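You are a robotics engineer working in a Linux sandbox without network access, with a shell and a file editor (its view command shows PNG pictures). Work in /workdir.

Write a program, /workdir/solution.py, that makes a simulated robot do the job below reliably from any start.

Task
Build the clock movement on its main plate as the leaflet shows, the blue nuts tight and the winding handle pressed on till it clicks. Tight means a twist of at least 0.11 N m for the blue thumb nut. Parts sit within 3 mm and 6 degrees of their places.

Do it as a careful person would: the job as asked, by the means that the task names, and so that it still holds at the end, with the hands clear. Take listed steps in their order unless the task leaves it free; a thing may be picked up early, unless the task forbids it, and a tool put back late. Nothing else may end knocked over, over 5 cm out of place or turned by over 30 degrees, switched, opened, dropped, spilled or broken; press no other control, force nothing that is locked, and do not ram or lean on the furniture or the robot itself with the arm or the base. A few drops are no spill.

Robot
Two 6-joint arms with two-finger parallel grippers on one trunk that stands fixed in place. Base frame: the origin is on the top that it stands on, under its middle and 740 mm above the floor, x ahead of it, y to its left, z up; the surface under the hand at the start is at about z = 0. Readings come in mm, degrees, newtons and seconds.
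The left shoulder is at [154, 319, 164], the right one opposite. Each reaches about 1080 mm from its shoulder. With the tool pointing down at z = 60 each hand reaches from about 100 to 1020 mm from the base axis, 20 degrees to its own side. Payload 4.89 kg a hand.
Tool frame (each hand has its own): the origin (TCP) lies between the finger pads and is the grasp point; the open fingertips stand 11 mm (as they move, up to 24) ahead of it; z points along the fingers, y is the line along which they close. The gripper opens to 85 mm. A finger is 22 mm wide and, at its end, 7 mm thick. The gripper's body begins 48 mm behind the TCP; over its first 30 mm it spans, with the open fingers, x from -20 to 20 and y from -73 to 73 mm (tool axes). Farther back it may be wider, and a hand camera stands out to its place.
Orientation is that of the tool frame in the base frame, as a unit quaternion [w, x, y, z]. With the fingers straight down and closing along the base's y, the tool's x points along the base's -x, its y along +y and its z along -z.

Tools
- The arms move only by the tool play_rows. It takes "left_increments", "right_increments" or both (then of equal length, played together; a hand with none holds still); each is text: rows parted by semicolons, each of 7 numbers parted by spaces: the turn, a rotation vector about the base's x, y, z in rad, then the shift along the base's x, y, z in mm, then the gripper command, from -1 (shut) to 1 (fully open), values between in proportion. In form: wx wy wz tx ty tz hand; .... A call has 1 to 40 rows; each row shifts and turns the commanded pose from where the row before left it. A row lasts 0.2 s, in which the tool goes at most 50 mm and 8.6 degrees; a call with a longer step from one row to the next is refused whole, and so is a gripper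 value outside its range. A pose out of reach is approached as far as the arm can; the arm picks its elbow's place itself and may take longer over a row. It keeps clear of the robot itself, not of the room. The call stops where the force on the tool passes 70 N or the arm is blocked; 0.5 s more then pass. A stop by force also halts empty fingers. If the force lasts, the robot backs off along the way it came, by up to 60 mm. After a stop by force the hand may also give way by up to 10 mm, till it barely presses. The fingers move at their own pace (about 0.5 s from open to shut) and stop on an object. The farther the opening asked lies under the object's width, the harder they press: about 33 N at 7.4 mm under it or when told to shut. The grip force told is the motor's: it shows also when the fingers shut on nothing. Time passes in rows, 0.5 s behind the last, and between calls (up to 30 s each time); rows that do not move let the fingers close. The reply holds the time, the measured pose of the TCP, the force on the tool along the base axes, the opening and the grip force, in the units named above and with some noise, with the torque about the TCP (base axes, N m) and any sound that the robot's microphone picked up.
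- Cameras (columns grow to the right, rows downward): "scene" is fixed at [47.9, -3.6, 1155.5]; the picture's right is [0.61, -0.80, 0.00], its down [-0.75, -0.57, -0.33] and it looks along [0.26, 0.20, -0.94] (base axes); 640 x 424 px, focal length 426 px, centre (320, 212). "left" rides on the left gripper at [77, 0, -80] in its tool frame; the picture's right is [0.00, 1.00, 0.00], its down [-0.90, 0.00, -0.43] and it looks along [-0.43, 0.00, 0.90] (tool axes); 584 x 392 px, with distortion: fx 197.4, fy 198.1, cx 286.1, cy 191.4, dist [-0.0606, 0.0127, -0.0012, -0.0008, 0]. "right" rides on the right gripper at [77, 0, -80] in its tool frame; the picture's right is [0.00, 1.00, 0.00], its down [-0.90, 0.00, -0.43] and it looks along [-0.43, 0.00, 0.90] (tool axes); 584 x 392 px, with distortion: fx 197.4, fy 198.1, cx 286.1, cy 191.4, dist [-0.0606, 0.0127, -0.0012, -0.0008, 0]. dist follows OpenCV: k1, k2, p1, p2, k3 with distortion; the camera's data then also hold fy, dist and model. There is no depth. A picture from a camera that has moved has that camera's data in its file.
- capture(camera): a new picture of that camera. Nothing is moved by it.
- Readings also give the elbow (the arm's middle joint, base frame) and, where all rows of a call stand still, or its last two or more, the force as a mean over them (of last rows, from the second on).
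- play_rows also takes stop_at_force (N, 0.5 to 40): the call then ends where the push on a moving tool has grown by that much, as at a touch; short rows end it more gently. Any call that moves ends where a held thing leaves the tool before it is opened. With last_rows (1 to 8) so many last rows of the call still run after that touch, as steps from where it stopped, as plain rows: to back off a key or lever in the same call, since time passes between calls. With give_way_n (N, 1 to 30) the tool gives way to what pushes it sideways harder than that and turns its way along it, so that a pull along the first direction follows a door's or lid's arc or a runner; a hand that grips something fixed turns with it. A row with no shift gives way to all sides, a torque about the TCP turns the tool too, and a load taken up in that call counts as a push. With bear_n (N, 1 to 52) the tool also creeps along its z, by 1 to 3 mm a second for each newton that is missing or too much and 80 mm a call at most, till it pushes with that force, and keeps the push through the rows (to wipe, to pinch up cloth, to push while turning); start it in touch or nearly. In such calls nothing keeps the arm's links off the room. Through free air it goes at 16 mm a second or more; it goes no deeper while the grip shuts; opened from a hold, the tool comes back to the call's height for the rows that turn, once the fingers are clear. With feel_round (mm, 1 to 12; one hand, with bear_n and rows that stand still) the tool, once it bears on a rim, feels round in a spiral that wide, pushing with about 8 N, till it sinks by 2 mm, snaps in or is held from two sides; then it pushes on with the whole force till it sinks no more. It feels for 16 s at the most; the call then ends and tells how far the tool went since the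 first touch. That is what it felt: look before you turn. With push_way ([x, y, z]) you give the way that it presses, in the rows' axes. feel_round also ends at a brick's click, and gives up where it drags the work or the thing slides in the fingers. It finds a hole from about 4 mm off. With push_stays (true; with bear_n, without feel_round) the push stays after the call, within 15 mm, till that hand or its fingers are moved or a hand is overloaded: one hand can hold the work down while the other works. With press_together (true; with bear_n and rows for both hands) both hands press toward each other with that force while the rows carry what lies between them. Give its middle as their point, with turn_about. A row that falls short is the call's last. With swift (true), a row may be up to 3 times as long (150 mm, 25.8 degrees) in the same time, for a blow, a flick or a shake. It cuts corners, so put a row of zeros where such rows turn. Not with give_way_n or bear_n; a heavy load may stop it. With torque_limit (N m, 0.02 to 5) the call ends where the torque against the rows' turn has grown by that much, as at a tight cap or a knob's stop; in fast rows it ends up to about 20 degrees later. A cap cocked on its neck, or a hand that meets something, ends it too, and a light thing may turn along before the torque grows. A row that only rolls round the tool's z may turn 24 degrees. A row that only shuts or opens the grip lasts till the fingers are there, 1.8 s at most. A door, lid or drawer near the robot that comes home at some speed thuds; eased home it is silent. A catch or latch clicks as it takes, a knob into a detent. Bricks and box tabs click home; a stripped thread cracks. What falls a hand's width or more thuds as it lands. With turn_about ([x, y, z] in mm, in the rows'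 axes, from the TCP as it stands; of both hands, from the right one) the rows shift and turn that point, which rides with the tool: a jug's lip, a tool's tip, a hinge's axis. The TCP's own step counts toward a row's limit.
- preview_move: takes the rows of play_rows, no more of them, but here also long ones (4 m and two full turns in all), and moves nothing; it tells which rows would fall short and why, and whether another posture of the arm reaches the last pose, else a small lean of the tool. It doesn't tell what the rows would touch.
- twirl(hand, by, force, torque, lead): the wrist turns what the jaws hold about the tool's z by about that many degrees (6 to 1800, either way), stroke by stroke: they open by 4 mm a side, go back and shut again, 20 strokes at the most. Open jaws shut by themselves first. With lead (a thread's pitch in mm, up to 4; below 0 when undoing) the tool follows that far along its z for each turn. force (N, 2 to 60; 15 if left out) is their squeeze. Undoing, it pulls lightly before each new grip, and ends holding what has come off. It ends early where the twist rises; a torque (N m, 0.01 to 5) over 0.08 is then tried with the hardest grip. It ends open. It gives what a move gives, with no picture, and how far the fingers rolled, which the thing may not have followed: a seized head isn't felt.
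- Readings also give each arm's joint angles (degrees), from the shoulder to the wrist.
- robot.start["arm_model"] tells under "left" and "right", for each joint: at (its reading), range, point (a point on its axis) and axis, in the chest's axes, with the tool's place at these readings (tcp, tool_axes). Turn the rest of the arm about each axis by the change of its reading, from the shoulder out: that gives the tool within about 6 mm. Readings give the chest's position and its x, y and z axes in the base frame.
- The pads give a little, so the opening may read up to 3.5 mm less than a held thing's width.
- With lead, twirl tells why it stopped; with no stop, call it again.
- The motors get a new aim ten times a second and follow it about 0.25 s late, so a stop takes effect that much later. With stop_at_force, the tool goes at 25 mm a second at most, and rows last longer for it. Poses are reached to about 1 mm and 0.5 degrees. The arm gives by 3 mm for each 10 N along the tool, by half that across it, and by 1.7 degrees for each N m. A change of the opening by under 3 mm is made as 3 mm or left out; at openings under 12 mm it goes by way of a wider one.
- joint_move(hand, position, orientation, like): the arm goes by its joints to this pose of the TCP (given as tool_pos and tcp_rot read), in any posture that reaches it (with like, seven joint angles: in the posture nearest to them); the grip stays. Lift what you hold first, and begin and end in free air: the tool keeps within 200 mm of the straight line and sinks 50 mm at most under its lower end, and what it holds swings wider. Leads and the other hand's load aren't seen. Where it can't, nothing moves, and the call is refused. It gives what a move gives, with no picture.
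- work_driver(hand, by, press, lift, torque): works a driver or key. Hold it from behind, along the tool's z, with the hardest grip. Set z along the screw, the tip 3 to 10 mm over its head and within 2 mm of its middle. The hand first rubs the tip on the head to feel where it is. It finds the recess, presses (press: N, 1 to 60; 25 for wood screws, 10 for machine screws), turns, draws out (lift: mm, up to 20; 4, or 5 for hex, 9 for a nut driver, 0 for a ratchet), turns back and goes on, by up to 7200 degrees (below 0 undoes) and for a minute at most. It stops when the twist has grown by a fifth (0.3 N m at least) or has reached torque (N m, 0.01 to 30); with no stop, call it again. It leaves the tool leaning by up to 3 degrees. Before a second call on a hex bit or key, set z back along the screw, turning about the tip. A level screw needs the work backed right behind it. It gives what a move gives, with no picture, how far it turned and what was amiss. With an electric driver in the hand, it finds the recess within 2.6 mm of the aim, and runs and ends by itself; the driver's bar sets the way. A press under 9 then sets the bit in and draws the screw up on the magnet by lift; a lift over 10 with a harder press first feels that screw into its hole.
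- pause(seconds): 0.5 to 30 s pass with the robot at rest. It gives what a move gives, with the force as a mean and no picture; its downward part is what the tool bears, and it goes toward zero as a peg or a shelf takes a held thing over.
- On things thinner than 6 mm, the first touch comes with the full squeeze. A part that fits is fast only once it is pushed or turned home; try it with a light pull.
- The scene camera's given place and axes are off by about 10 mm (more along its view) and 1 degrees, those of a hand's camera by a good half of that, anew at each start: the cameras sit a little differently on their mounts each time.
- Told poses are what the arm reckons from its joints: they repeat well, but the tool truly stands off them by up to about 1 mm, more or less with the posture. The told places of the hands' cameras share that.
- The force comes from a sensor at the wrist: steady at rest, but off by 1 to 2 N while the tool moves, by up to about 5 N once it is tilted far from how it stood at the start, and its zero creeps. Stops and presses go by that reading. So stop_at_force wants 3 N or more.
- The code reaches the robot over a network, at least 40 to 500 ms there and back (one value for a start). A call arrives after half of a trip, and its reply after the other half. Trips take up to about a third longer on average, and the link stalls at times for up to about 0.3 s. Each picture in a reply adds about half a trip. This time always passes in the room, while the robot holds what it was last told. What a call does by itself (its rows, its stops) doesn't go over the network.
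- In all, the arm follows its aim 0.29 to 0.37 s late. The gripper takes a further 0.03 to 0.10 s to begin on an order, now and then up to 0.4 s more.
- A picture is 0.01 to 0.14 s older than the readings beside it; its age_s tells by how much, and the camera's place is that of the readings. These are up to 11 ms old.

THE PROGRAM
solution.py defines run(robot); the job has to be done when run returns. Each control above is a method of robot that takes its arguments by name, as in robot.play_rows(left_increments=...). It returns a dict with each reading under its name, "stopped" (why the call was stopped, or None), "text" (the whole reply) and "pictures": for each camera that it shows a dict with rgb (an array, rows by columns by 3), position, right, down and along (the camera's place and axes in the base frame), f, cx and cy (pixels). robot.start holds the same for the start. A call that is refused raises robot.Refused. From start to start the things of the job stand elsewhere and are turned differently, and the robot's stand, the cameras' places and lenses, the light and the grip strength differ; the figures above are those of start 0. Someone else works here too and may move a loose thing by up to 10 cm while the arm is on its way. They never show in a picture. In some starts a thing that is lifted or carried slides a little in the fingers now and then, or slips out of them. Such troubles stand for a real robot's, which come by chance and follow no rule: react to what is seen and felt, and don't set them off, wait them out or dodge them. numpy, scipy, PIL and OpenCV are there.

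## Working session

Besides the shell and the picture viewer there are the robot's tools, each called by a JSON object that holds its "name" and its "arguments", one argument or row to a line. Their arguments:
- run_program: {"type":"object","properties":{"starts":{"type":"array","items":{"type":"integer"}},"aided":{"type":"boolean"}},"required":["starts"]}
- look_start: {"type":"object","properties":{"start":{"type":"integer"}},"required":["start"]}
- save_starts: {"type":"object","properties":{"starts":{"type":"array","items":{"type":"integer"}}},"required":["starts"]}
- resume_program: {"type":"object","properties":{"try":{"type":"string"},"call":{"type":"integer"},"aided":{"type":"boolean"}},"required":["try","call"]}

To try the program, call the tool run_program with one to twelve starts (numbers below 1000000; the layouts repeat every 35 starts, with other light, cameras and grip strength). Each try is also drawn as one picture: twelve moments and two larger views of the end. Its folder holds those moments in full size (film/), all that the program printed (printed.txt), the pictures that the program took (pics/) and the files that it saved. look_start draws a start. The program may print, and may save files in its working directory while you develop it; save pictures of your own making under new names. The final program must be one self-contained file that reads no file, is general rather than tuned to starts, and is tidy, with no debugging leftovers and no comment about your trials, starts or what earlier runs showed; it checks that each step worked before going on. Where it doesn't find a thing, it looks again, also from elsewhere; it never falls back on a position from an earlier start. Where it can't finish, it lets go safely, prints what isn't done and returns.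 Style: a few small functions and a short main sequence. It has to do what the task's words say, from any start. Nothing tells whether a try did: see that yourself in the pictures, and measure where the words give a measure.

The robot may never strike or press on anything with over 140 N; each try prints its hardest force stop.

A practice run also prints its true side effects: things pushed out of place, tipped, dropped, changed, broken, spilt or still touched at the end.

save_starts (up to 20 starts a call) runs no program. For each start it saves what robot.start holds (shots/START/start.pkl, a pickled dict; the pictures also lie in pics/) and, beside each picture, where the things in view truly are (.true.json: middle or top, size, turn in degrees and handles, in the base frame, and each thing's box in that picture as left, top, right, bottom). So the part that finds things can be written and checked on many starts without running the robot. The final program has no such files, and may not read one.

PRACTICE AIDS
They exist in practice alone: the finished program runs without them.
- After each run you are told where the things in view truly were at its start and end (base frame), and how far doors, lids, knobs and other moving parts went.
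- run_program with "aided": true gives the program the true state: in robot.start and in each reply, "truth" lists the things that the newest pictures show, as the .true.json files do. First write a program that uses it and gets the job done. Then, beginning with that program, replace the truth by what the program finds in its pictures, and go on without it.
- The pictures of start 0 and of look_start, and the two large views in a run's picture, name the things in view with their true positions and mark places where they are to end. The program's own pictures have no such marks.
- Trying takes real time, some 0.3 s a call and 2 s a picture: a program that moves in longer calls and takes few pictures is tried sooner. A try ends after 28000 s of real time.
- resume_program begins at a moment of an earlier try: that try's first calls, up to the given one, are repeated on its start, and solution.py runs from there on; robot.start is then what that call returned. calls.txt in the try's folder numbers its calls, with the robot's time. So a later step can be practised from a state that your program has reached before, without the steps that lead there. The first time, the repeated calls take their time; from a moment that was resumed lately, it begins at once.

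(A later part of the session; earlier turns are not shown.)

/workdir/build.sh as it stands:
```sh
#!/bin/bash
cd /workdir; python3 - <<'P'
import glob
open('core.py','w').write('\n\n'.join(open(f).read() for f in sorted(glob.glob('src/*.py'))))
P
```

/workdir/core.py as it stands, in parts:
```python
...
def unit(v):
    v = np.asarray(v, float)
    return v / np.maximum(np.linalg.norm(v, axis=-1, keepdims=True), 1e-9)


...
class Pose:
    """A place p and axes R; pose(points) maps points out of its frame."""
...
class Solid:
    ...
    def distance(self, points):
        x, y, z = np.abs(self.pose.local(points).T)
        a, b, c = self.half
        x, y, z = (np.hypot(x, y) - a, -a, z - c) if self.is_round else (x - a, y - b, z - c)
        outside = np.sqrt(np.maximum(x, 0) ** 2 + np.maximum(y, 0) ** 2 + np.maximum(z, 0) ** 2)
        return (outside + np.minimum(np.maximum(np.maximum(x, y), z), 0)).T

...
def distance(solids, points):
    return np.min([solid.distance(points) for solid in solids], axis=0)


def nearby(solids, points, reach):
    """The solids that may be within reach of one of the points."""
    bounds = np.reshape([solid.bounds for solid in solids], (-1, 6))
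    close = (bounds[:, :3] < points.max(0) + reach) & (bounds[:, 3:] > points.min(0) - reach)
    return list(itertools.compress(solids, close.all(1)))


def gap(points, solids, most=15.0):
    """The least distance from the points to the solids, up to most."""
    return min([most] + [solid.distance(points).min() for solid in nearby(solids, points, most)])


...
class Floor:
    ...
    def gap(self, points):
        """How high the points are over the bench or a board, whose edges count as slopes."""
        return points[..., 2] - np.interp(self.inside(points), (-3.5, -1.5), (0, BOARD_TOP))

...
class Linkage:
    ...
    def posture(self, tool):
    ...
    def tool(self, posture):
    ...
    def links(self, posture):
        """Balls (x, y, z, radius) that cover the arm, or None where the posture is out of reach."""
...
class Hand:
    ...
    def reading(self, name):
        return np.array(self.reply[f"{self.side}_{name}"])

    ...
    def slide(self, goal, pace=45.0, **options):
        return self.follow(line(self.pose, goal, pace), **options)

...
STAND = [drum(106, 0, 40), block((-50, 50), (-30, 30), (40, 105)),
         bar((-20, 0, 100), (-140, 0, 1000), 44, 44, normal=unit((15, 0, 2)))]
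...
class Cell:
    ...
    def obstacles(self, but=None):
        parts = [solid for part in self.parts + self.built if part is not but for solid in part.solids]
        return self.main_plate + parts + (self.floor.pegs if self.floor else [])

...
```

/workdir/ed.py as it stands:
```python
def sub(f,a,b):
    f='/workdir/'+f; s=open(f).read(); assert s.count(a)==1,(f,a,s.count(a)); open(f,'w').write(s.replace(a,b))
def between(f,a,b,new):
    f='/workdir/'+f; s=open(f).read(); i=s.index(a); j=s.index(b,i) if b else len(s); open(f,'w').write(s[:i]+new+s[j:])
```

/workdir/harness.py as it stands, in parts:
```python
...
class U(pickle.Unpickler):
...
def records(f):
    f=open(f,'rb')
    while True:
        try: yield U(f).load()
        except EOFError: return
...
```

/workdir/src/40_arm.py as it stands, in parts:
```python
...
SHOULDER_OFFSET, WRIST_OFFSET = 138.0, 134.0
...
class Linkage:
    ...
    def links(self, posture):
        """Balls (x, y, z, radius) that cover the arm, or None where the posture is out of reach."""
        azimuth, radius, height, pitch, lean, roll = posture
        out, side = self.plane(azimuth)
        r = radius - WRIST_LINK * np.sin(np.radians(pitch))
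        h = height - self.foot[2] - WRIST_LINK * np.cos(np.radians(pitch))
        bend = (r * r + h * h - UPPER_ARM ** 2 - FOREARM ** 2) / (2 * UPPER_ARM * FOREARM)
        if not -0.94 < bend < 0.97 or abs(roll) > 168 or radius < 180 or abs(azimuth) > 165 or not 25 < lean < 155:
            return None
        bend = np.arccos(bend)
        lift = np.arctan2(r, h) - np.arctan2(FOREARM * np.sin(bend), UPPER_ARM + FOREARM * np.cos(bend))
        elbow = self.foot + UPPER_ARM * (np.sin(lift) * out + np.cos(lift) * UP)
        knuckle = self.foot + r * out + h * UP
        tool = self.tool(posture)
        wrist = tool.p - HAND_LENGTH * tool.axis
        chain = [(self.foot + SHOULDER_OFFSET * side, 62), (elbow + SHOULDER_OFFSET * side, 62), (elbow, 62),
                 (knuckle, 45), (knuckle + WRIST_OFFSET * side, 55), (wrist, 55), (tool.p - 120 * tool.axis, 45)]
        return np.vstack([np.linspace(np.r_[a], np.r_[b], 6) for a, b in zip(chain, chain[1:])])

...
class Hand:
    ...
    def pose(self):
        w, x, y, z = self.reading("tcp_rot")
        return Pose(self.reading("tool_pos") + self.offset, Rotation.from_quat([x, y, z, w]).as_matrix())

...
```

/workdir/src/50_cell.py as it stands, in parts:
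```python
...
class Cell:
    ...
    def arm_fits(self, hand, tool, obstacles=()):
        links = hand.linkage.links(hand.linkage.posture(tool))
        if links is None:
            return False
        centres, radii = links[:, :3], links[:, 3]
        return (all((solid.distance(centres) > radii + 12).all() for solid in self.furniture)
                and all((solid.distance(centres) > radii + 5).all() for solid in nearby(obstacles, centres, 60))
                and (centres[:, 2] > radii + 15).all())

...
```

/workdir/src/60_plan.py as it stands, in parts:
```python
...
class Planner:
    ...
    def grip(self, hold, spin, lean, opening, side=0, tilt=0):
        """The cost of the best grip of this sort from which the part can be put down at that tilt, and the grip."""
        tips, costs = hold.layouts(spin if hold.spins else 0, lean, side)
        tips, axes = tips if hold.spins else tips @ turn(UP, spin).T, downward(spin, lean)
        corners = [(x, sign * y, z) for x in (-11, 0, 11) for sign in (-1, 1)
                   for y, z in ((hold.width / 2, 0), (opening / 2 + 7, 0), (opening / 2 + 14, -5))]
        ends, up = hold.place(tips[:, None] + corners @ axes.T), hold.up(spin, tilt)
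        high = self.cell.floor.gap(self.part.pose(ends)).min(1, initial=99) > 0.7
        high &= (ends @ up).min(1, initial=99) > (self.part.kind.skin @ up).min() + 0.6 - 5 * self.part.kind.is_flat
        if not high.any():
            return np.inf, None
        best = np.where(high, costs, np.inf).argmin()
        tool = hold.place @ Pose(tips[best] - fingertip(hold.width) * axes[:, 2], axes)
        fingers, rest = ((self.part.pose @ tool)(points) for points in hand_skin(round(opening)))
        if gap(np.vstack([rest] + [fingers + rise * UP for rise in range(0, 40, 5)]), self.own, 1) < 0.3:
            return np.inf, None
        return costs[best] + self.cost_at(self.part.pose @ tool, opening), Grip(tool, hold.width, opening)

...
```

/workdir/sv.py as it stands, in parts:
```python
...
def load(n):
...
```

View /workdir/runs/021_start14/film.png

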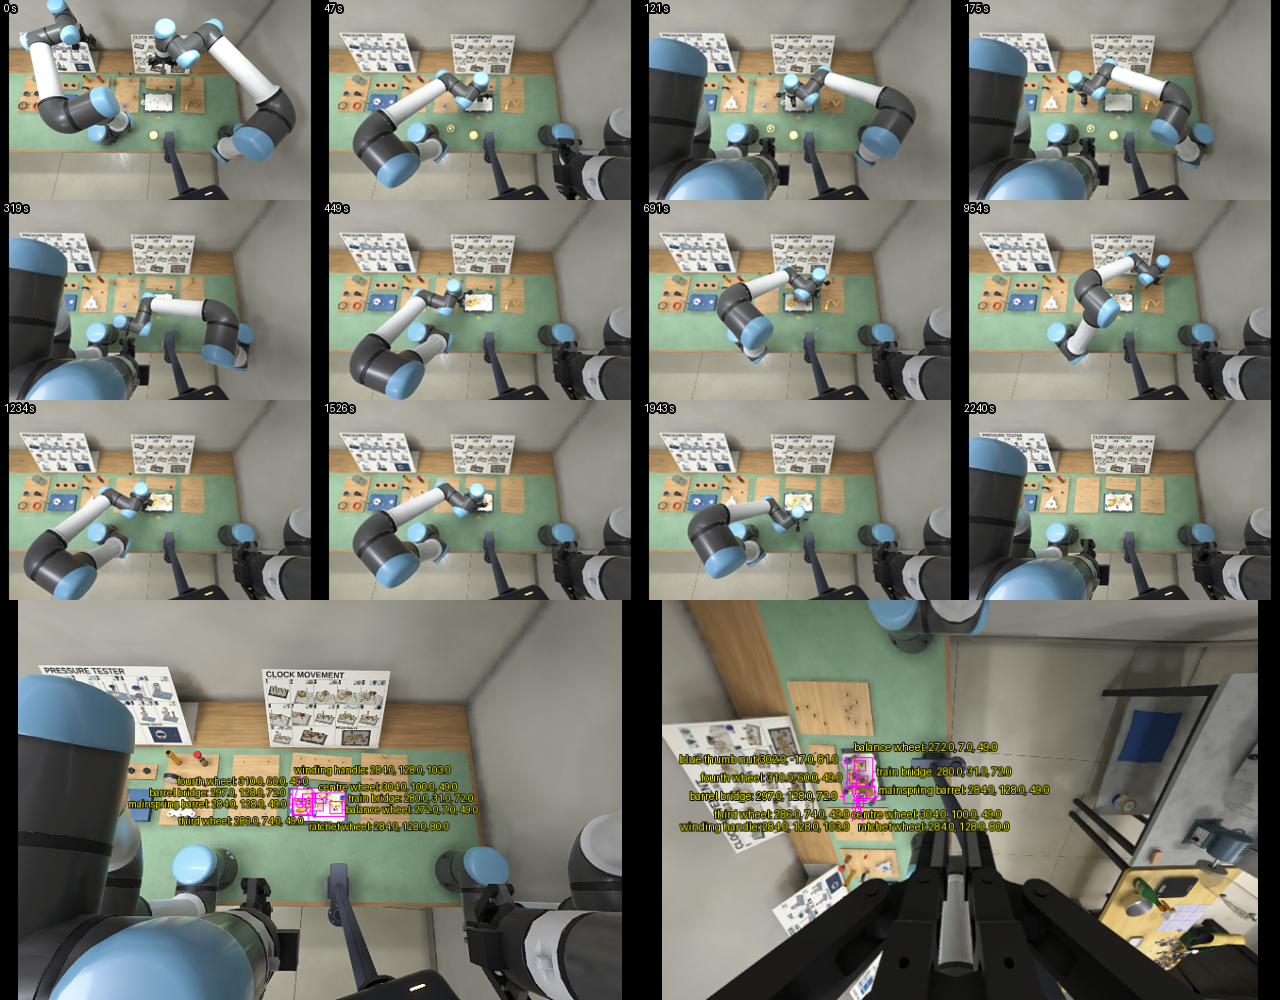

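```bash
cd /workdir; cut -c1-260 runs/021_start14/log.txt | grep -v twirl | tail -n +151; grep twirl runs/021_start14/log.txt | head -3 | cut -c1-420; for n in 23 3; do grep -A100 'step 18' runs/021_start$n/log.txt | cut -c1-200; done
```

```text
[659 1634 1810] === step 16 nut
[668 1653 1825]  stock 3 ['nut [103.4 -54.6   7. ] t0 su0.78 true[ 0.6 -0.4 -0. ] t0'] miss []
[670 1653 1827]  plan left seat c1.8 w17.5/27.5 s0/0 tip [0.  0.  1.8]
[681 1678 1845]  took nut [103.4 -54.6   7.2] t0 su0.78 true[ 0.6 -0.4 -0.2] t0 w 18.0
[684 1682 1851]  hold [-0.2  0.  -0. ] [-0. -0. -0.] w 18.0 true[-0.  -0.2 -0.1] t0
[690 1693 1863]    * play_rows stopped in row 11 (left hand): the force on the tool changed by as muc  [301.4 -16.4 106.8] F [0.1 0.6 0.8] w 18.0
[690 1693 1863]  nut from [301.4 -16.4 106.8]
[693 1845 2052]  nut to [302.  -17.2 101.8]
[697 1849 2056]  sits True 0.71 true[ 0.6 -0.4  0.4] t0
[697 1849 2056] === step 17 ratchet
[706 1866 2070]  stock 3 ['ratchet [398.5 231.2  14.2] t0 su0.70 true[ 0.5 -0.2 -0.2] t0'] miss []
[708 1866 2072]  plan left seat c2.1 w12.7/22.7 s0/0 tip [0. 0. 4.]
[718 1888 2088]  took ratchet [398.4 231.2  14.3] t0 su0.70 true[ 0.6 -0.2 -0.3] t0 w 13.2
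[721 1891 2093]  hold [0.4 0.1 0. ] [0. 0. 0.] w 13.2 true[ 0.5 -0.2 -0.9] t0
[723 1895 2096]  slide from [283.8 128.4 123.6]
[725 1901 2105]    * play_rows stopped in row 10 (left hand): the force on the tool changed by as muc  [283.8 128.2 103.1] F [0.3 0.1 0.6] w 13.2
[725 1901 2105]  slid to 0.8 over seat [283.8 128.2 103.1]
[729 1906 2111]  sits True 0.60 true[ 0.6 -0.4  0.6] t0
[729 1906 2111] === step 18 handle
[738 1923 2127]  stock 3 ['handle [186.   68.8   6. ] t102 su0.62 '] miss []
[740 1923 2129]  plan left relay t98 [ 112.4 -140.1    7.2] c13.1 w39.0/49.0 s2/2 tip [-0.   1.5 32.9]
[751 1946 2145]  took handle [186.   68.8   6. ] t102 su0.62  w 38.0
[754 1954 2155]  hold [-1.1  0.2 -0. ] [ 0.   0.  -0.2] w 38.0 
[760 1965 2167]    * play_rows stopped in row 13 (left hand): the force on the tool changed by as muc  [ 141.1 -156.7   26.2] F [0.6 0.3 0.3] w 38.0
[763 1970 2170]  put down handle [ 127.6 -149.2    6.2] t98 su0.62
[772 1987 2186]  stock 3 ['handle [ 128.  -149.7    6.5] t102 su0.59 '] miss []
[774 1987 2187]  plan left relay t0 [ 373.5 -199.7    8. ] c7.9 w39.0/49.0 s52/50 tip [-0.  -4.5 18.4]
[781 2005 2200]  took handle [ 128.1 -149.7    6.4] t102 su0.57  w 38.0
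[784 2011 2208]  hold [-0.5  0.1 -0. ] [ 0.  -0.  -0.2] w 38.0 
[785 2013 2210]    * play_rows stopped in row 3 (left hand): the arm was blocked (forearm on somethin  [ 355.2 -185.5   69.7] F [-0.3  0.3  0.2] w 38.0
[785 2013 2210] PRINT Trying again: the hand was stopped: stopped in row 3 (left hand): the arm was blocked (forearm on something outside); the commanded pose is now the measured one.
[796 2034 2228]  stock 3 [] miss ['handle']
[796 2034 2228] PRINT Trying again: the handle is not where it was thought to be.
[810 2065 2254]  stock 4 [] miss ['handle']
[860 2161 2330]  stock 15 ['handle [ 374.5 -197.1   25.9] t0 su0.61 true[0.5 0.1 0.1] t0'] miss []
[869 2184 2348]  stock 3 ['handle [ 374.4 -197.3   25.8] t0 su0.56 true[0.6 0.3 0.2] t0'] miss []
[871 2184 2349]  plan right seat c1.7 w3.0/13.0 s0/0 tip [ 0.   0.  16.7]
[881 2202 2362]  took handle [ 374.4 -197.3   25.8] t0 su0.62 true[0.6 0.3 0.2] t0 w 2.8
[884 2207 2367]  hold [-0.5 -0.2 -0. ] [-0.  -0.  -0.1] w 2.8 
[887 2212 2372]  slide from [283.4 128.  137.1]
[888 2215 2376]    * play_rows stopped in row 12 (right hand): the force on the tool changed by as mu  [283.6 128.1 128. ] F [-0.1  1.  -0.7] w 2.8
[889 2217 2379]    * play_rows stopped in row 6 (right hand): the force on the tool changed by as muc  [283.6 128.4 128. ] F [ 0.7  0.5 -0.1] w 2.8
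[889 2217 2379]  slid to 1.3 over seat [283.6 128.4 128. ]
[893 2223 2385]    * play_rows None snap [283.5 128.4 126.9] F [-1.  -3.1 11.7] w 2.8
[899 2230 2392]  sits True 0.73 
[590 1140 1211]    twirl .35, 0.62, -0.85] | right_torque: [-0.13, 0.06, -0.01] | right_grip_width: 16.8 | right_gripper_force: 0.0 | right_joint angles: [89.7, -0.5, 0.0, 28.3, 27.6, 90.0, -0.2] | right_elbow: [53.0, -424.1, 589.2] | chest position: [-0.1, -0.1, 163.9] | chest axes: [[1.0, 0.0, 0.0], [0.0, 1.0, 0.0], [0.0, 0.0, 1.0]] | fingers rolled: 900.0 | strokes: 7
[591 1198 1283]    twirl .46, 0.58, -0.91] | right_torque: [-0.09, 0.04, -0.01] | right_grip_width: 16.8 | right_gripper_force: 0.1 | right_joint angles: [89.7, -0.5, 0.0, 28.3, 27.6, 90.0, -0.2] | right_elbow: [53.0, -424.1, 589.2] | chest position: [-0.1, -0.1, 163.9] | chest axes: [[1.0, 0.0, 0.0], [0.0, 1.0, 0.0], [0.0, 0.0, 1.0]] | fingers rolled: 900.0 | strokes: 7
[592 1234 1336]    * twirl the twist at the wrist rose to the torque asked for  [251.3 156.3 104.8] F [0.1 0.3 0.1] w 26.8
[726 2028 2208] === step 18 handle
[735 2049 2229]  stock 3 ['handle [ 504.4 -358.4    6. ] t102 su0.57 '] miss []
[737 2049 2231]  plan left relay t0 [ 277.8 -275.5    8. ] c9.7 w39.0/49.0 s52/50 tip [-0.  -4.5 17.9]
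[749 2080 2254]  took handle [ 504.4 -358.3    6.1] t101 su0.57  w 38.0
[752 2087 2263]  hold [1.1 0.5 0. ] [-0.   0.  -0.1] w 38.0 
[754 2093 2268]    * play_rows stopped in row 15 (left hand): the force on the tool changed by as muc  [ 258.9 -264.8   40.8] F [ 1.6 -0.8  1.6] w 38.0
[757 2099 2272]  put down handle [ 278.  -275.3   24.9] t0 su0.57
[766 2117 2287]  stock 3 ['handle [ 278.5 -275.8   25.7] t0 su0.56 '] miss []
[768 2117 2288]  plan left seat c1.7 w3.0/13.0 s0/0 tip [ 0.   0.  16.7]
[779 2143 2306]  took handle [ 278.5 -275.8   25.6] t0 su0.61  w 2.6
[782 2147 2312]  hold [-0.4  0.  -0. ] [-0. -0. -0.] w 2.6 
[787 2156 2320]  slide from [283.9  28.5 137.1]
[789 2162 2326]    * play_rows stopped in row 6 (left hand): the force on the tool changed by as much  [284.3  28.4 128.5] F [ 1.4 -0.5  1.7] w 2.6
[789 2162 2326]  slid to 1.2 over seat [284.3  28.4 128.5]
[794 2170 2335]    * play_rows None snap [284.1  28.4 127.1] F [-2.1  3.5 17.3] w 2.6
[801 2180 2345]  sits True 0.57 
[753 1862 2121] === step 18 handle
[762 1878 2137]  stock 3 ['handle [451.3 -80.7  14.4] t102 su0.54 '] miss []
[764 1878 2139]  plan left relay t98 [  95.8 -147.1    7.2] c12.7 w10.3/20.3 s2/2 tip [ 0. -3.  4.]
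[771 1893 2150]  took handle [451.2 -80.8  14.3] t102 su0.54  w 10.8
[774 1898 2158]  hold [-0.3  0.2 -0. ] [-0.  0. -0.] w 10.8 
[780 1908 2170]    * play_rows stopped in row 12 (left hand): the force on the tool changed by as muc  [  97.6 -150.4   30.6] F [-0.3 -0.1  0.9] w 10.8
[783 1912 2173]  put down handle [ 105.1 -163.     6.6] t98 su0.54
[792 1928 2187]  stock 3 ['handle [ 105.3 -163.6    6.4] t102 su0.57 '] miss []
[794 1928 2188]  plan left relay t0 [ 296.5 -254.9    8. ] c9.1 w39.0/49.0 s52/50 tip [-0.   4.5 18.4]
[805 1951 2205]  took handle [ 105.3 -163.7    6.2] t102 su0.54  w 37.9
[808 1956 2212]  hold [0.4 0.  0. ] [ 0.   0.  -0.1] w 37.9 
[810 1962 2217]    * play_rows stopped in row 15 (left hand): the force on the tool changed by as muc  [ 274.  -255.4   41.2] F [ 0.  -2.9  2.1] w 37.9
[813 1966 2221]  put down handle [ 296.1 -255.3   25.5] t0 su0.54
[822 1982 2235]  stock 3 ['handle [ 298.4 -255.3   25.9] t0 su0.57 '] miss []
[824 1982 2236]  plan left seat c1.6 w3.0/13.0 s0/0 tip [ 0.   0.  16.7]
[833 2000 2251]  took handle [ 298.2 -255.3   26.1] t0 su0.62  w 2.8
[836 2004 2256]  hold [0.2 0.3 0. ] [ 0.  -0.   0.1] w 2.8 
[837 2006 2257]  slide from [284.1  28.  136.7]
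[838 2009 2260]    * play_rows stopped in row 10 (left hand): the force on the tool changed by as muc  [284.4  28.  130. ] F [-0.9 -0.1  0.3] w 2.8
[839 2015 2267]    * play_rows stopped in row 3 (left hand): it sank and bears again, or is held from  [283.   27.7 127.9] F [ 1.2 -0.2  1.9] w 2.8
[841 2018 2270]    * play_rows stopped in row 6 (left hand): the force on the tool changed by as much  [283.3  27.5 127.8] F [ 0.5 -0.4  1.7] w 2.8
[841 2018 2270]  slid to 1.4 over seat [283.3  27.5 127.8]
[846 2025 2279]    * play_rows None snap [283.6  27.8 126.4] F [-2.9  3.9 17.4] w 2.8
[853 2033 2287]  sits True 0.62 
```

```bash
cd /workdir; export OMP_NUM_THREADS=1 OPENBLAS_NUM_THREADS=1; cat > t1.py <<'E'
from harness import *
import fake
u=U(open('runs/021_start14/ck18.pkl','rb')); cell=u.load()
R=[r for r in records('runs/021_start14/rec.pkl') if r['tag']=='hold' and r['call']==784][0]
h=cell.hands[0]; T=R['view'].hand.pose; print(T.p,T.axis); T=Pose((355.2,-185.5,69.7),T.R)
po=h.linkage.posture(T); L=h.linkage.links(po); print(po)
for name,S_ in (('obst',cell.obstacles()),('body',STAND),('furn',cell.furniture)):
    d=distance(S_,L[:,:3])-L[:,3]; print(name,d.argmin(),L[d.argmin()],d.min())
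print(L[::3])
E
python3 t1.py; sed -n '783,787p' runs/021_start14/calls.txt; ls runs/021_start14/pics | wc -l;  ls runs/021_start14/film
```

```text
[ 353.1 -188.9   61.3] [ 0.7 -0.4 -0.6]
[ 60.5 511.8 225.1  44.1 112.6 -20.6]
obst 19 [254.3  21.8 153.2  47. ] 33.094123616711215
body 23 [161.  -31.  153.2  55. ] 66.04257777805019
furn 0 [-60.2 351.9 163.9  62. ] 102.0824972280461
[[ -60.2  351.9  163.9   62. ]
 [  16.6  216.3  365.7   62. ]
 [  67.7  125.8  500.2   62. ]
 [ 139.8  166.6  500.2   62. ]
 [ 187.8  193.7  500.2   62. ]
 [ 241.7   98.5  292.    51.8]
 [ 277.6   35.   153.2   45. ]
 [ 207.7   -4.6  153.2   51. ]
 [ 161.   -31.   153.2   55. ]
 [ 181.6  -67.3  196.3   55. ]
 [ 195.3  -91.5  225.1   55. ]
 [ 243.6 -119.9  178.1   49. ]]
783 2010.7 s play_rows
784 2011.0 s capture
785 2013.3 s play_rows
786 2014.8 s play_rows
787 2017.2 s play_rows
358
00_0s.png
01_47s.png
02_121s.png
03_175s.png
04_319s.png
05_449s.png
06_691s.png
07_954s.png
08_1234s.png
09_1526s.png
10_1943s.png
11_2240s.png
```

```bash
cd /workdir; cat > s1.py <<'E'
cell.use(cell.hands[0]); cell.use(cell.hands[1]); h=cell.hand; lk=h.linkage
for az,rad,pitch,lean in ((5,330,20,90),(5,420,10,90),(5,250,20,90),(5,330,20,130),(5,330,20,50)):
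    po=np.array([az,rad,330,pitch,lean,0.]); ok=cell.go(lk.tool(po)); log('go',ok,lk.posture(h.pose))
    if not ok: continue
    h.slide(h.pose+(-90)*UP,15)
    st=h.slide(h.pose+(-130)*UP,2); po=lk.posture(h.pose); L=lk.links(po)
    print(st,h.reply['stopped'],po,'elbow',L[12],'knuckle',L[18],L[23],L[29],h.reading('joint angles'))
    h.slide(h.pose+150*UP,20)
E
echo '{"script":"s1.py"}' > dev.json
```

```text
(no output)
```

{"name": "run_program", "arguments": {
  "starts": [14],
  "aided": true
}}

```text
start 14: the program ran to its end; ended at 20 s after 10 calls; force stops 0; side effects: none; picture: runs/022_start14/film.png
truly, at the start (base frame, mm): mainspring barrel middle [59.0, 104.0, 21.0], turned 82.0 degrees; centre wheel middle [101.0, 263.0, 21.0], turned -67.0 degrees; third wheel middle [440.0, 407.0, 21.0], turned 171.0 degrees; fourth wheel middle [288.0, 180.0, 27.0], turned 58.0 degrees; escape wheel middle [261.0, 316.0, 29.0], turned 161.0 degrees; pallet fork middle [464.0, 287.0, 29.0], turned 123.0 degrees; balance wheel middle [331.0, 246.0, 29.0], turned 33.0 degrees; ratchet wheel middle [399.0, 231.0, 14.0], turned -19.0 degrees; barrel bridge middle [445.0, -164.0, 20.0], turned -92.0 degrees; train bridge middle [279.0, -179.0, 20.0], turned -92.0 degrees; brass pillar middle [355.0, -58.0, 22.0], turned -117.0 degrees; brass pillar middle [397.0, 82.0, 30.0], turned 54.0 degrees; brass pillar middle [525.0, 376.0, 22.0], turned 103.0 degrees; brass pillar middle [462.0, 195.0, 22.0], turned 147.0 degrees; blue thumb nut middle [354.0, 181.0, 13.0], turned -42.0 degrees; blue thumb nut middle [524.0, 293.0, 7.0], turned -7.0 degrees
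truly, at the end (base frame, mm): mainspring barrel middle [59.0, 104.0, 21.0], turned 82.0 degrees; centre wheel middle [101.0, 263.0, 21.0], turned -67.0 degrees; third wheel middle [440.0, 407.0, 21.0], turned 171.0 degrees; fourth wheel middle [288.0, 180.0, 27.0], turned 58.0 degrees; escape wheel middle [261.0, 316.0, 29.0], turned 161.0 degrees; pallet fork middle [464.0, 287.0, 29.0], turned 123.0 degrees; balance wheel middle [331.0, 246.0, 29.0], turned 33.0 degrees; ratchet wheel middle [399.0, 231.0, 14.0], turned -19.0 degrees; barrel bridge middle [445.0, -164.0, 20.0], turned -92.0 degrees; train bridge middle [279.0, -179.0, 20.0], turned -92.0 degrees; brass pillar middle [355.0, -58.0, 22.0], turned -117.0 degrees; brass pillar middle [397.0, 82.0, 30.0], turned 54.0 degrees; brass pillar middle [525.0, 376.0, 22.0], turned 103.0 degrees; brass pillar middle [462.0, 195.0, 22.0], turned 147.0 degrees; blue thumb nut middle [354.0, 181.0, 13.0], turned -42.0 degrees; blue thumb nut middle [104.0, -55.0, 7.0], turned 32.0 degrees
Traceback (most recent call last):
  File "/workdir/harness.py", line 82, in main
    Cell(r); exec(open('/workdir/'+cfg['script']).read(),globals(),dict(cell=S.cell,robot=r))
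             ~~~~^^^^^^^^^^^^^^^^^^^^^^^^^^^^^^^^^^^^^^^^^^^^^^^^^^^^^^^^^^^^^^^^^^^^^^^^^^^^
  File "<string>", line 3, in <module>
  File "/workdir/core.py", line 1153, in go
    raise Trouble(f"the way was cut short: {self.hand.reply['stopped']}")
core.Trouble: the way was cut short: stopped in row 6 (right hand): the arm was blocked (forearm on something outside); the commanded pose is now the measured one

built 0 calls 10 sim 19 real 12
```

```bash
cd /workdir; head -5 runs/022_start14/log.txt | cut -c1-250; cat runs/022_start14/calls.txt; cat kin.py | head -40
```

```text
[10 19 12]    * play_rows stopped in row 6 (right hand): the arm was blocked (forearm on somethi  [-32.7 -94.4 654.5] F [ 0.3 -0.2 -0.2] w 85.2
[10 19 12] Traceback (most recent call last):
  File "/workdir/harness.py", line 82, in main
    Cell(r); exec(open('/workdir/'+cfg['script']).read(),globals(),dict(cell=S.cell,robot=r))
             ~~~~^^^^^^^^^^^^^^^^^^^^^^^^^^^^^^^^^^^^^^^^^^^^^^^^^^^^^^^^^^^^^^^^^^^^^^^^^^^^
1 0.6 s preview_move
2 4.0 s play_rows
3 4.3 s preview_move
4 8.4 s play_rows
5 8.7 s preview_move
6 12.9 s play_rows
7 13.2 s preview_move
8 17.3 s play_rows
9 17.6 s preview_move
10 19.4 s play_rows
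import numpy as np,pickle
from scipy.spatial.transform import Rotation as Rot
from scipy.optimize import least_squares
M=pickle.load(open('/workdir/shots/0/start.pkl','rb'))['arm_model']
def fk(h,q):
    m=M[h];R=np.eye(3);t=np.zeros(3);pts=[]
    for i in range(7):
        p=np.array(m['point'][i]);a=np.array(m['axis'][i]);pts.append(R@p+t)
        if i==2: continue
        Ri=Rot.from_rotvec(a/np.linalg.norm(a)*np.radians(q[i]-m['at'][i])).as_matrix()
        t=R@(p-Ri@p)+t;R=R@Ri
    return R@np.array(m['tcp'])+t+[0,0,164],R@np.array(m['tool_axes']).T,np.array(pts)+[0,0,164]
def ik(h,p,R,q0=None):
    q0=np.array(M[h]['at'] if q0 is None else q0,float)
    def f(q):
        a,b,_=fk(h,q);return np.r_[a-p,200*Rot.from_matrix(b@R.T).as_rotvec(),q[2]]
    return least_squares(f,q0).x
```

View /workdir/runs/022_start14/film.png

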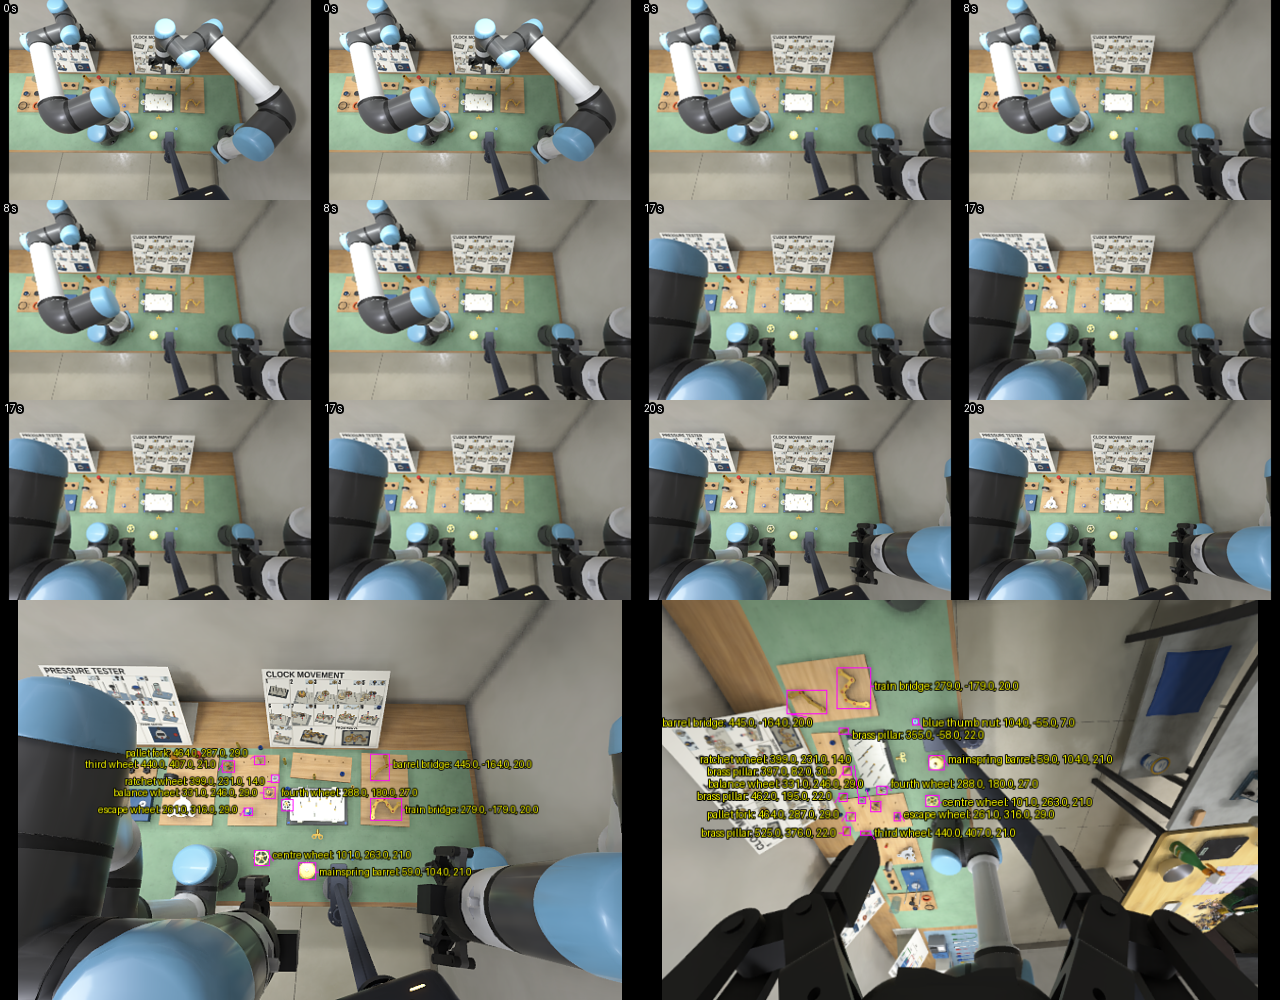

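```bash
cd /workdir; sed -i '1s/.*/cell.set_plate(Pose((291.4,70.3,0),turn(UP,-90))); h=cell.hand; lk=h.linkage; cell.furniture=cell.furniture[:-1]/' s1.py; sed -i 's/((5,330,20,90),.*):/((5,330,20,90),(5,420,10,90),(0,250,20,90),(0,330,20,130),(0,330,20,50)):/' s1.py; cat s1.py
```

```text
cell.set_plate(Pose((291.4,70.3,0),turn(UP,-90))); h=cell.hand; lk=h.linkage; cell.furniture=cell.furniture[:-1]
for az,rad,pitch,lean in ((5,330,20,90),(5,420,10,90),(0,250,20,90),(0,330,20,130),(0,330,20,50)):
    po=np.array([az,rad,330,pitch,lean,0.]); ok=cell.go(lk.tool(po)); log('go',ok,lk.posture(h.pose))
    if not ok: continue
    h.slide(h.pose+(-90)*UP,15)
    st=h.slide(h.pose+(-130)*UP,2); po=lk.posture(h.pose); L=lk.links(po)
    print(st,h.reply['stopped'],po,'elbow',L[12],'knuckle',L[18],L[23],L[29],h.reading('joint angles'))
    h.slide(h.pose+150*UP,20)
```

{"name": "run_program", "arguments": {
  "starts": [14],
  "aided": true
}}

```text
start 14: the program ran to its end; ended at 91 s after 25 calls; force stops 0; side effects: none; picture: runs/023_start14/film.png
truly, at the start (base frame, mm): mainspring barrel middle [59.0, 104.0, 21.0], turned 82.0 degrees; centre wheel middle [101.0, 263.0, 21.0], turned -67.0 degrees; third wheel middle [440.0, 407.0, 21.0], turned 171.0 degrees; fourth wheel middle [288.0, 180.0, 27.0], turned 58.0 degrees; escape wheel middle [261.0, 316.0, 29.0], turned 161.0 degrees; pallet fork middle [464.0, 287.0, 29.0], turned 123.0 degrees; balance wheel middle [331.0, 246.0, 29.0], turned 33.0 degrees; ratchet wheel middle [399.0, 231.0, 14.0], turned -19.0 degrees; barrel bridge middle [445.0, -164.0, 20.0], turned -92.0 degrees; train bridge middle [279.0, -179.0, 20.0], turned -92.0 degrees; brass pillar middle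 [355.0, -58.0, 22.0], turned -117.0 degrees; brass pillar middle [397.0, 82.0, 30.0], turned 54.0 degrees; brass pillar middle [525.0, 376.0, 22.0], turned 103.0 degrees; brass pillar middle [462.0, 195.0, 22.0], turned 147.0 degrees; blue thumb nut middle [354.0, 181.0, 13.0], turned -42.0 degrees; blue thumb nut middle [524.0, 293.0, 7.0], turned -7.0 degrees
truly, at the end (base frame, mm): mainspring barrel middle [59.0, 104.0, 21.0], turned 82.0 degrees; centre wheel middle [101.0, 263.0, 21.0], turned -67.0 degrees; third wheel middle [440.0, 407.0, 21.0], turned 171.0 degrees; fourth wheel middle [288.0, 180.0, 27.0], turned 58.0 degrees; escape wheel middle [261.0, 316.0, 29.0], turned 161.0 degrees; pallet fork middle [464.0, 287.0, 29.0], turned 123.0 degrees; balance wheel middle [331.0, 246.0, 29.0], turned 33.0 degrees; ratchet wheel middle [399.0, 231.0, 14.0], turned -19.0 degrees; barrel bridge middle [445.0, -164.0, 20.0], turned -92.0 degrees; train bridge middle [279.0, -179.0, 20.0], turned -92.0 degrees; brass pillar middle [397.0, 82.0, 30.0], turned 54.0 degrees; brass pillar middle [525.0, 376.0, 22.0], turned 103.0 degrees; brass pillar middle [462.0, 195.0, 22.0], turned 147.0 degrees; blue thumb nut middle [354.0, 181.0, 13.0], turned -42.0 degrees; blue thumb nut middle [524.0, 293.0, 7.0], turned -7.0 degrees; winding handle middle [186.0, 68.0, 5.0], turned -93.0 degrees
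True stopped in row 40 (right hand): the arm was blocked (forearm on something outside); the commanded pose is now the measured one [  5.  329.  176.4  19.7  90.2   0. ] elbow [ 349.2 -394.6  474.2   62. ] knuckle [ 354.  -394.2   82.3   45. ] [ 342.2 -260.7   82.3   55. ] [ 375.8 -257.7  176.4   55. ] [  5.   43.2   0.  136.2 249.7  90.2   0. ]
True stopped in row 40 (right hand): the arm was blocked (forearm on something outside); the commanded pose is now the measured one [  4.9 419.4 180.2   9.6  89.7  -0. ] elbow [ 362.8 -394.4  460.9   62. ] knuckle [ 461.2 -386.    81.6   45. ] [ 449.8 -252.5   81.6   55. ] [ 466.4 -251.1  180.2   55. ] [  4.9  45.7   0.  119.7 245.9  89.9   0. ]
True stopped in row 40 (right hand): the arm was blocked (forearm on something outside); the commanded pose is now the measured one [ -0.  249.1 174.1  19.5  89.9  -0.1] elbow [ 362.8 -420.2  462.1   62. ] knuckle [ 275.5 -420.2   79.9   45. ] [ 275.6 -286.2   79.9   55. ] [ 309.  -286.2  174.1   55. ] [ -0.1  45.4   0.  147.5 263.3  89.9  -0.1]
True stopped in row 40 (right hand): the arm was blocked (forearm on something outside); the commanded pose is now the measured one [ -0.  330.2 175.3  19.8 130.    0.3] elbow [ 351.5 -420.3  473.1   62. ] knuckle [ 356.2 -420.3   81.1   45. ] [ 356.3 -286.3   81.1   55. ] [ 390.2 -286.4  175.3   55. ] [ -0.1  43.3   0.  136.  249.7 129.9   0.2]
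True stopped in row 40 (right hand): the arm was blocked (forearm on something outside); the commanded pose is now the measured one [  0.1 328.3 175.8  19.7  50.5  -0.1] elbow [ 350.9 -419.5  473.6   62. ] knuckle [ 354.5 -419.5   81.6   45. ] [ 354.2 -285.5   81.6   55. ] [ 387.9 -285.4  175.8   55. ] [  0.1  43.3   0.  136.3 249.9  50.6  -0.1]
built 0 calls 25 sim 91 real 64
```

```bash
cd /workdir; export OMP_NUM_THREADS=1 OPENBLAS_NUM_THREADS=1; echo '{}' > dev.json; python3 - <<'E'
from ed import *
sub('src/40_arm.py','''        chain = [(self.foot + SHOULDER_OFFSET * side, 62), (elbow + SHOULDER_OFFSET * side, 62), (elbow, 62),
                 (knuckle, 45), (knuckle + WRIST_OFFSET * side, 55), (wrist, 55), (tool.p - 120 * tool.axis, 45)]''',
'''        chain = [(self.foot + SHOULDER_OFFSET * side, 62), (elbow + SHOULDER_OFFSET * side, 68), (elbow, 72),
                 (knuckle + 30 * unit(knuckle - elbow), 55), (knuckle + WRIST_OFFSET * side, 55), (wrist, 55),
                 (tool.p - 120 * tool.axis, 45)]''')
sub('src/50_cell.py','radii + 5).all() for solid in nearby(obstacles, centres, 60))','radii + 6).all() for solid in nearby(obstacles, centres, 70))')
sub('src/60_plan.py','''        high = self.cell.floor.gap(self.part.pose(ends)).min(1, initial=99) > 0.7
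        high &= (ends @ up).min(1, initial=99) > (self.part.kind.skin @ up).min() + 0.6 - 5 * self.part.kind.is_flat
        if not high.any():
            return np.inf, None
        best = np.where(high, costs, np.inf).argmin()
''','''        free = (ends @ up).min(1, initial=99) > (self.part.kind.skin @ up).min() + 0.6 - 5 * self.part.kind.is_flat
        ends = self.part.pose(ends)
        free &= self.cell.floor.gap(ends).min(1, initial=99) > 0.7
        for solid in nearby(self.obstacles, ends[free].reshape(-1, 3), 1) if free.any() else ():
            free &= solid.distance(ends).min(1) > 1
        if not free.any():
            return np.inf, None
        best = np.where(free, costs, np.inf).argmin()
''')
E
./build.sh; timeout 570 python3 pd.py 9,handle,84,8 17,handle,358,93 19,handle,465,-82 25,handle,209,-407 30,handle,152,-5 34,handle,380,51 8,handle,387,-32 16,handle,337,118
```

```text
9,handle,84,8 [84.  8.  5.] [-0.07 -0.97 -0.22] bottom -0.3 []
   left {'floor/own': 444, 'furnF': 24, 'arm': 16, 'furnR': 66, 'low': 2} 0 []
   right {'floor/own': 444, 'furnF': 24, 'arm': 12, 'furnR': 70} 2 [(17.6, 10.3, 90.0, 150.0, 20.3, -98.0, 0.0, 47.0), (19.1, 10.3, 90.0, 150.0, 15.8, -98.0, 0.0, 47.0)]
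17,handle,358,93 [358.  93.   7.] [-0.74 -0.67  0.05] bottom 1.0 []
   left {'floor/own': 582, 'fingers': 12, 'arm': 4, 'rest': 2} 0 []
   right {'floor/own': 582, 'fingers': 16, 'rest': 2} 0 []
19,handle,465,-82 [465. -82.   8.] [-0.99  0.01  0.11] bottom 0.8 []
   left {'floor/own': 484, 'arm': 52, 'furnR': 28, 'furnF': 36} 0 []
   right {'floor/own': 484, 'arm': 52, 'furnR': 28, 'furnF': 36} 0 []
25,handle,209,-407 [ 209. -407.    6.] [-0.26 -0.97 -0.02] bottom 0.7 [('centre', 40)]
   left {'floor/own': 568, 'furnR': 16, 'arm': 8, 'low': 4} 4 [(14.7, 17.4, 0.0, 160.0, 27.4, -180.0, 1.0, 11.0), (15.9, 17.4, 0.0, 160.0, 22.9, -180.0, 1.0, 11.0), (16.8, 17.4, 0.0, 150.0, 27.4, -180.0, 1.0, 21.0)]
   right {'floor/own': 568, 'arm': 28, 'rest': 4} 0 []
30,handle,152,-5 [152.  -5.   5.] [-0.31 -0.93 -0.2 ] bottom -0.1 []
   left {'floor/own': 552} 0 []
   right {'floor/own': 552} 0 []
34,handle,380,51 [380.  51.   6.] [-0.57 -0.82 -0.02] bottom -0.0 []
   left {'floor/own': 576} 0 []
   right {'floor/own': 576} 0 []
8,handle,387,-32 [387. -33.  10.] [-0.84 -0.27 -0.46] bottom -0.2 [('nut', 59)]
   left {'floor/own': 158, 'arm': 18, 'rest': 20} 44 [(10.9, 10.3, -90.0, 110.0, 20.3, -98.0, 0.0, 8.0), (11.2, 10.3, -90.0, 120.0, 20.3, -98.0, 0.0, 4.0), (11.3, 10.3, 90.0, -110.0, 20.3, 98.0, 0.0, 8.0)]
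   right {'floor/own': 158, 'arm': 30, 'rest': 20} 32 [(10.8, 10.3, -90.0, 110.0, 20.3, -98.0, 0.0, 8.0), (11.1, 10.3, -90.0, 120.0, 20.3, -98.0, 0.0, 4.0), (11.4, 10.3, -90.0, 110.0, 20.3, -98.0, 1.0, 8.0)]
16,handle,337,118 [337. 119.  10.] [-0.8  -0.37 -0.46] bottom 0.0 [('nut', 45)]
   left {'floor/own': 160, 'arm': 16, 'rest': 16} 48 [(10.7, 10.3, -90.0, 110.0, 20.3, -98.0, 0.0, 8.0), (11.0, 10.3, 90.0, -110.0, 20.3, 98.0, 0.0, 8.0), (11.1, 10.3, -90.0, 120.0, 20.3, -98.0, 0.0, 2.0)]
   right {'floor/own': 160, 'arm': 16, 'rest': 16} 48 [(10.6, 10.3, -90.0, 110.0, 20.3, -98.0, 0.0, 8.0), (11.0, 10.3, -90.0, 120.0, 20.3, -98.0, 0.0, 2.0), (11.2, 10.3, 90.0, -110.0, 20.3, 98.0, 0.0, 8.0)]
```

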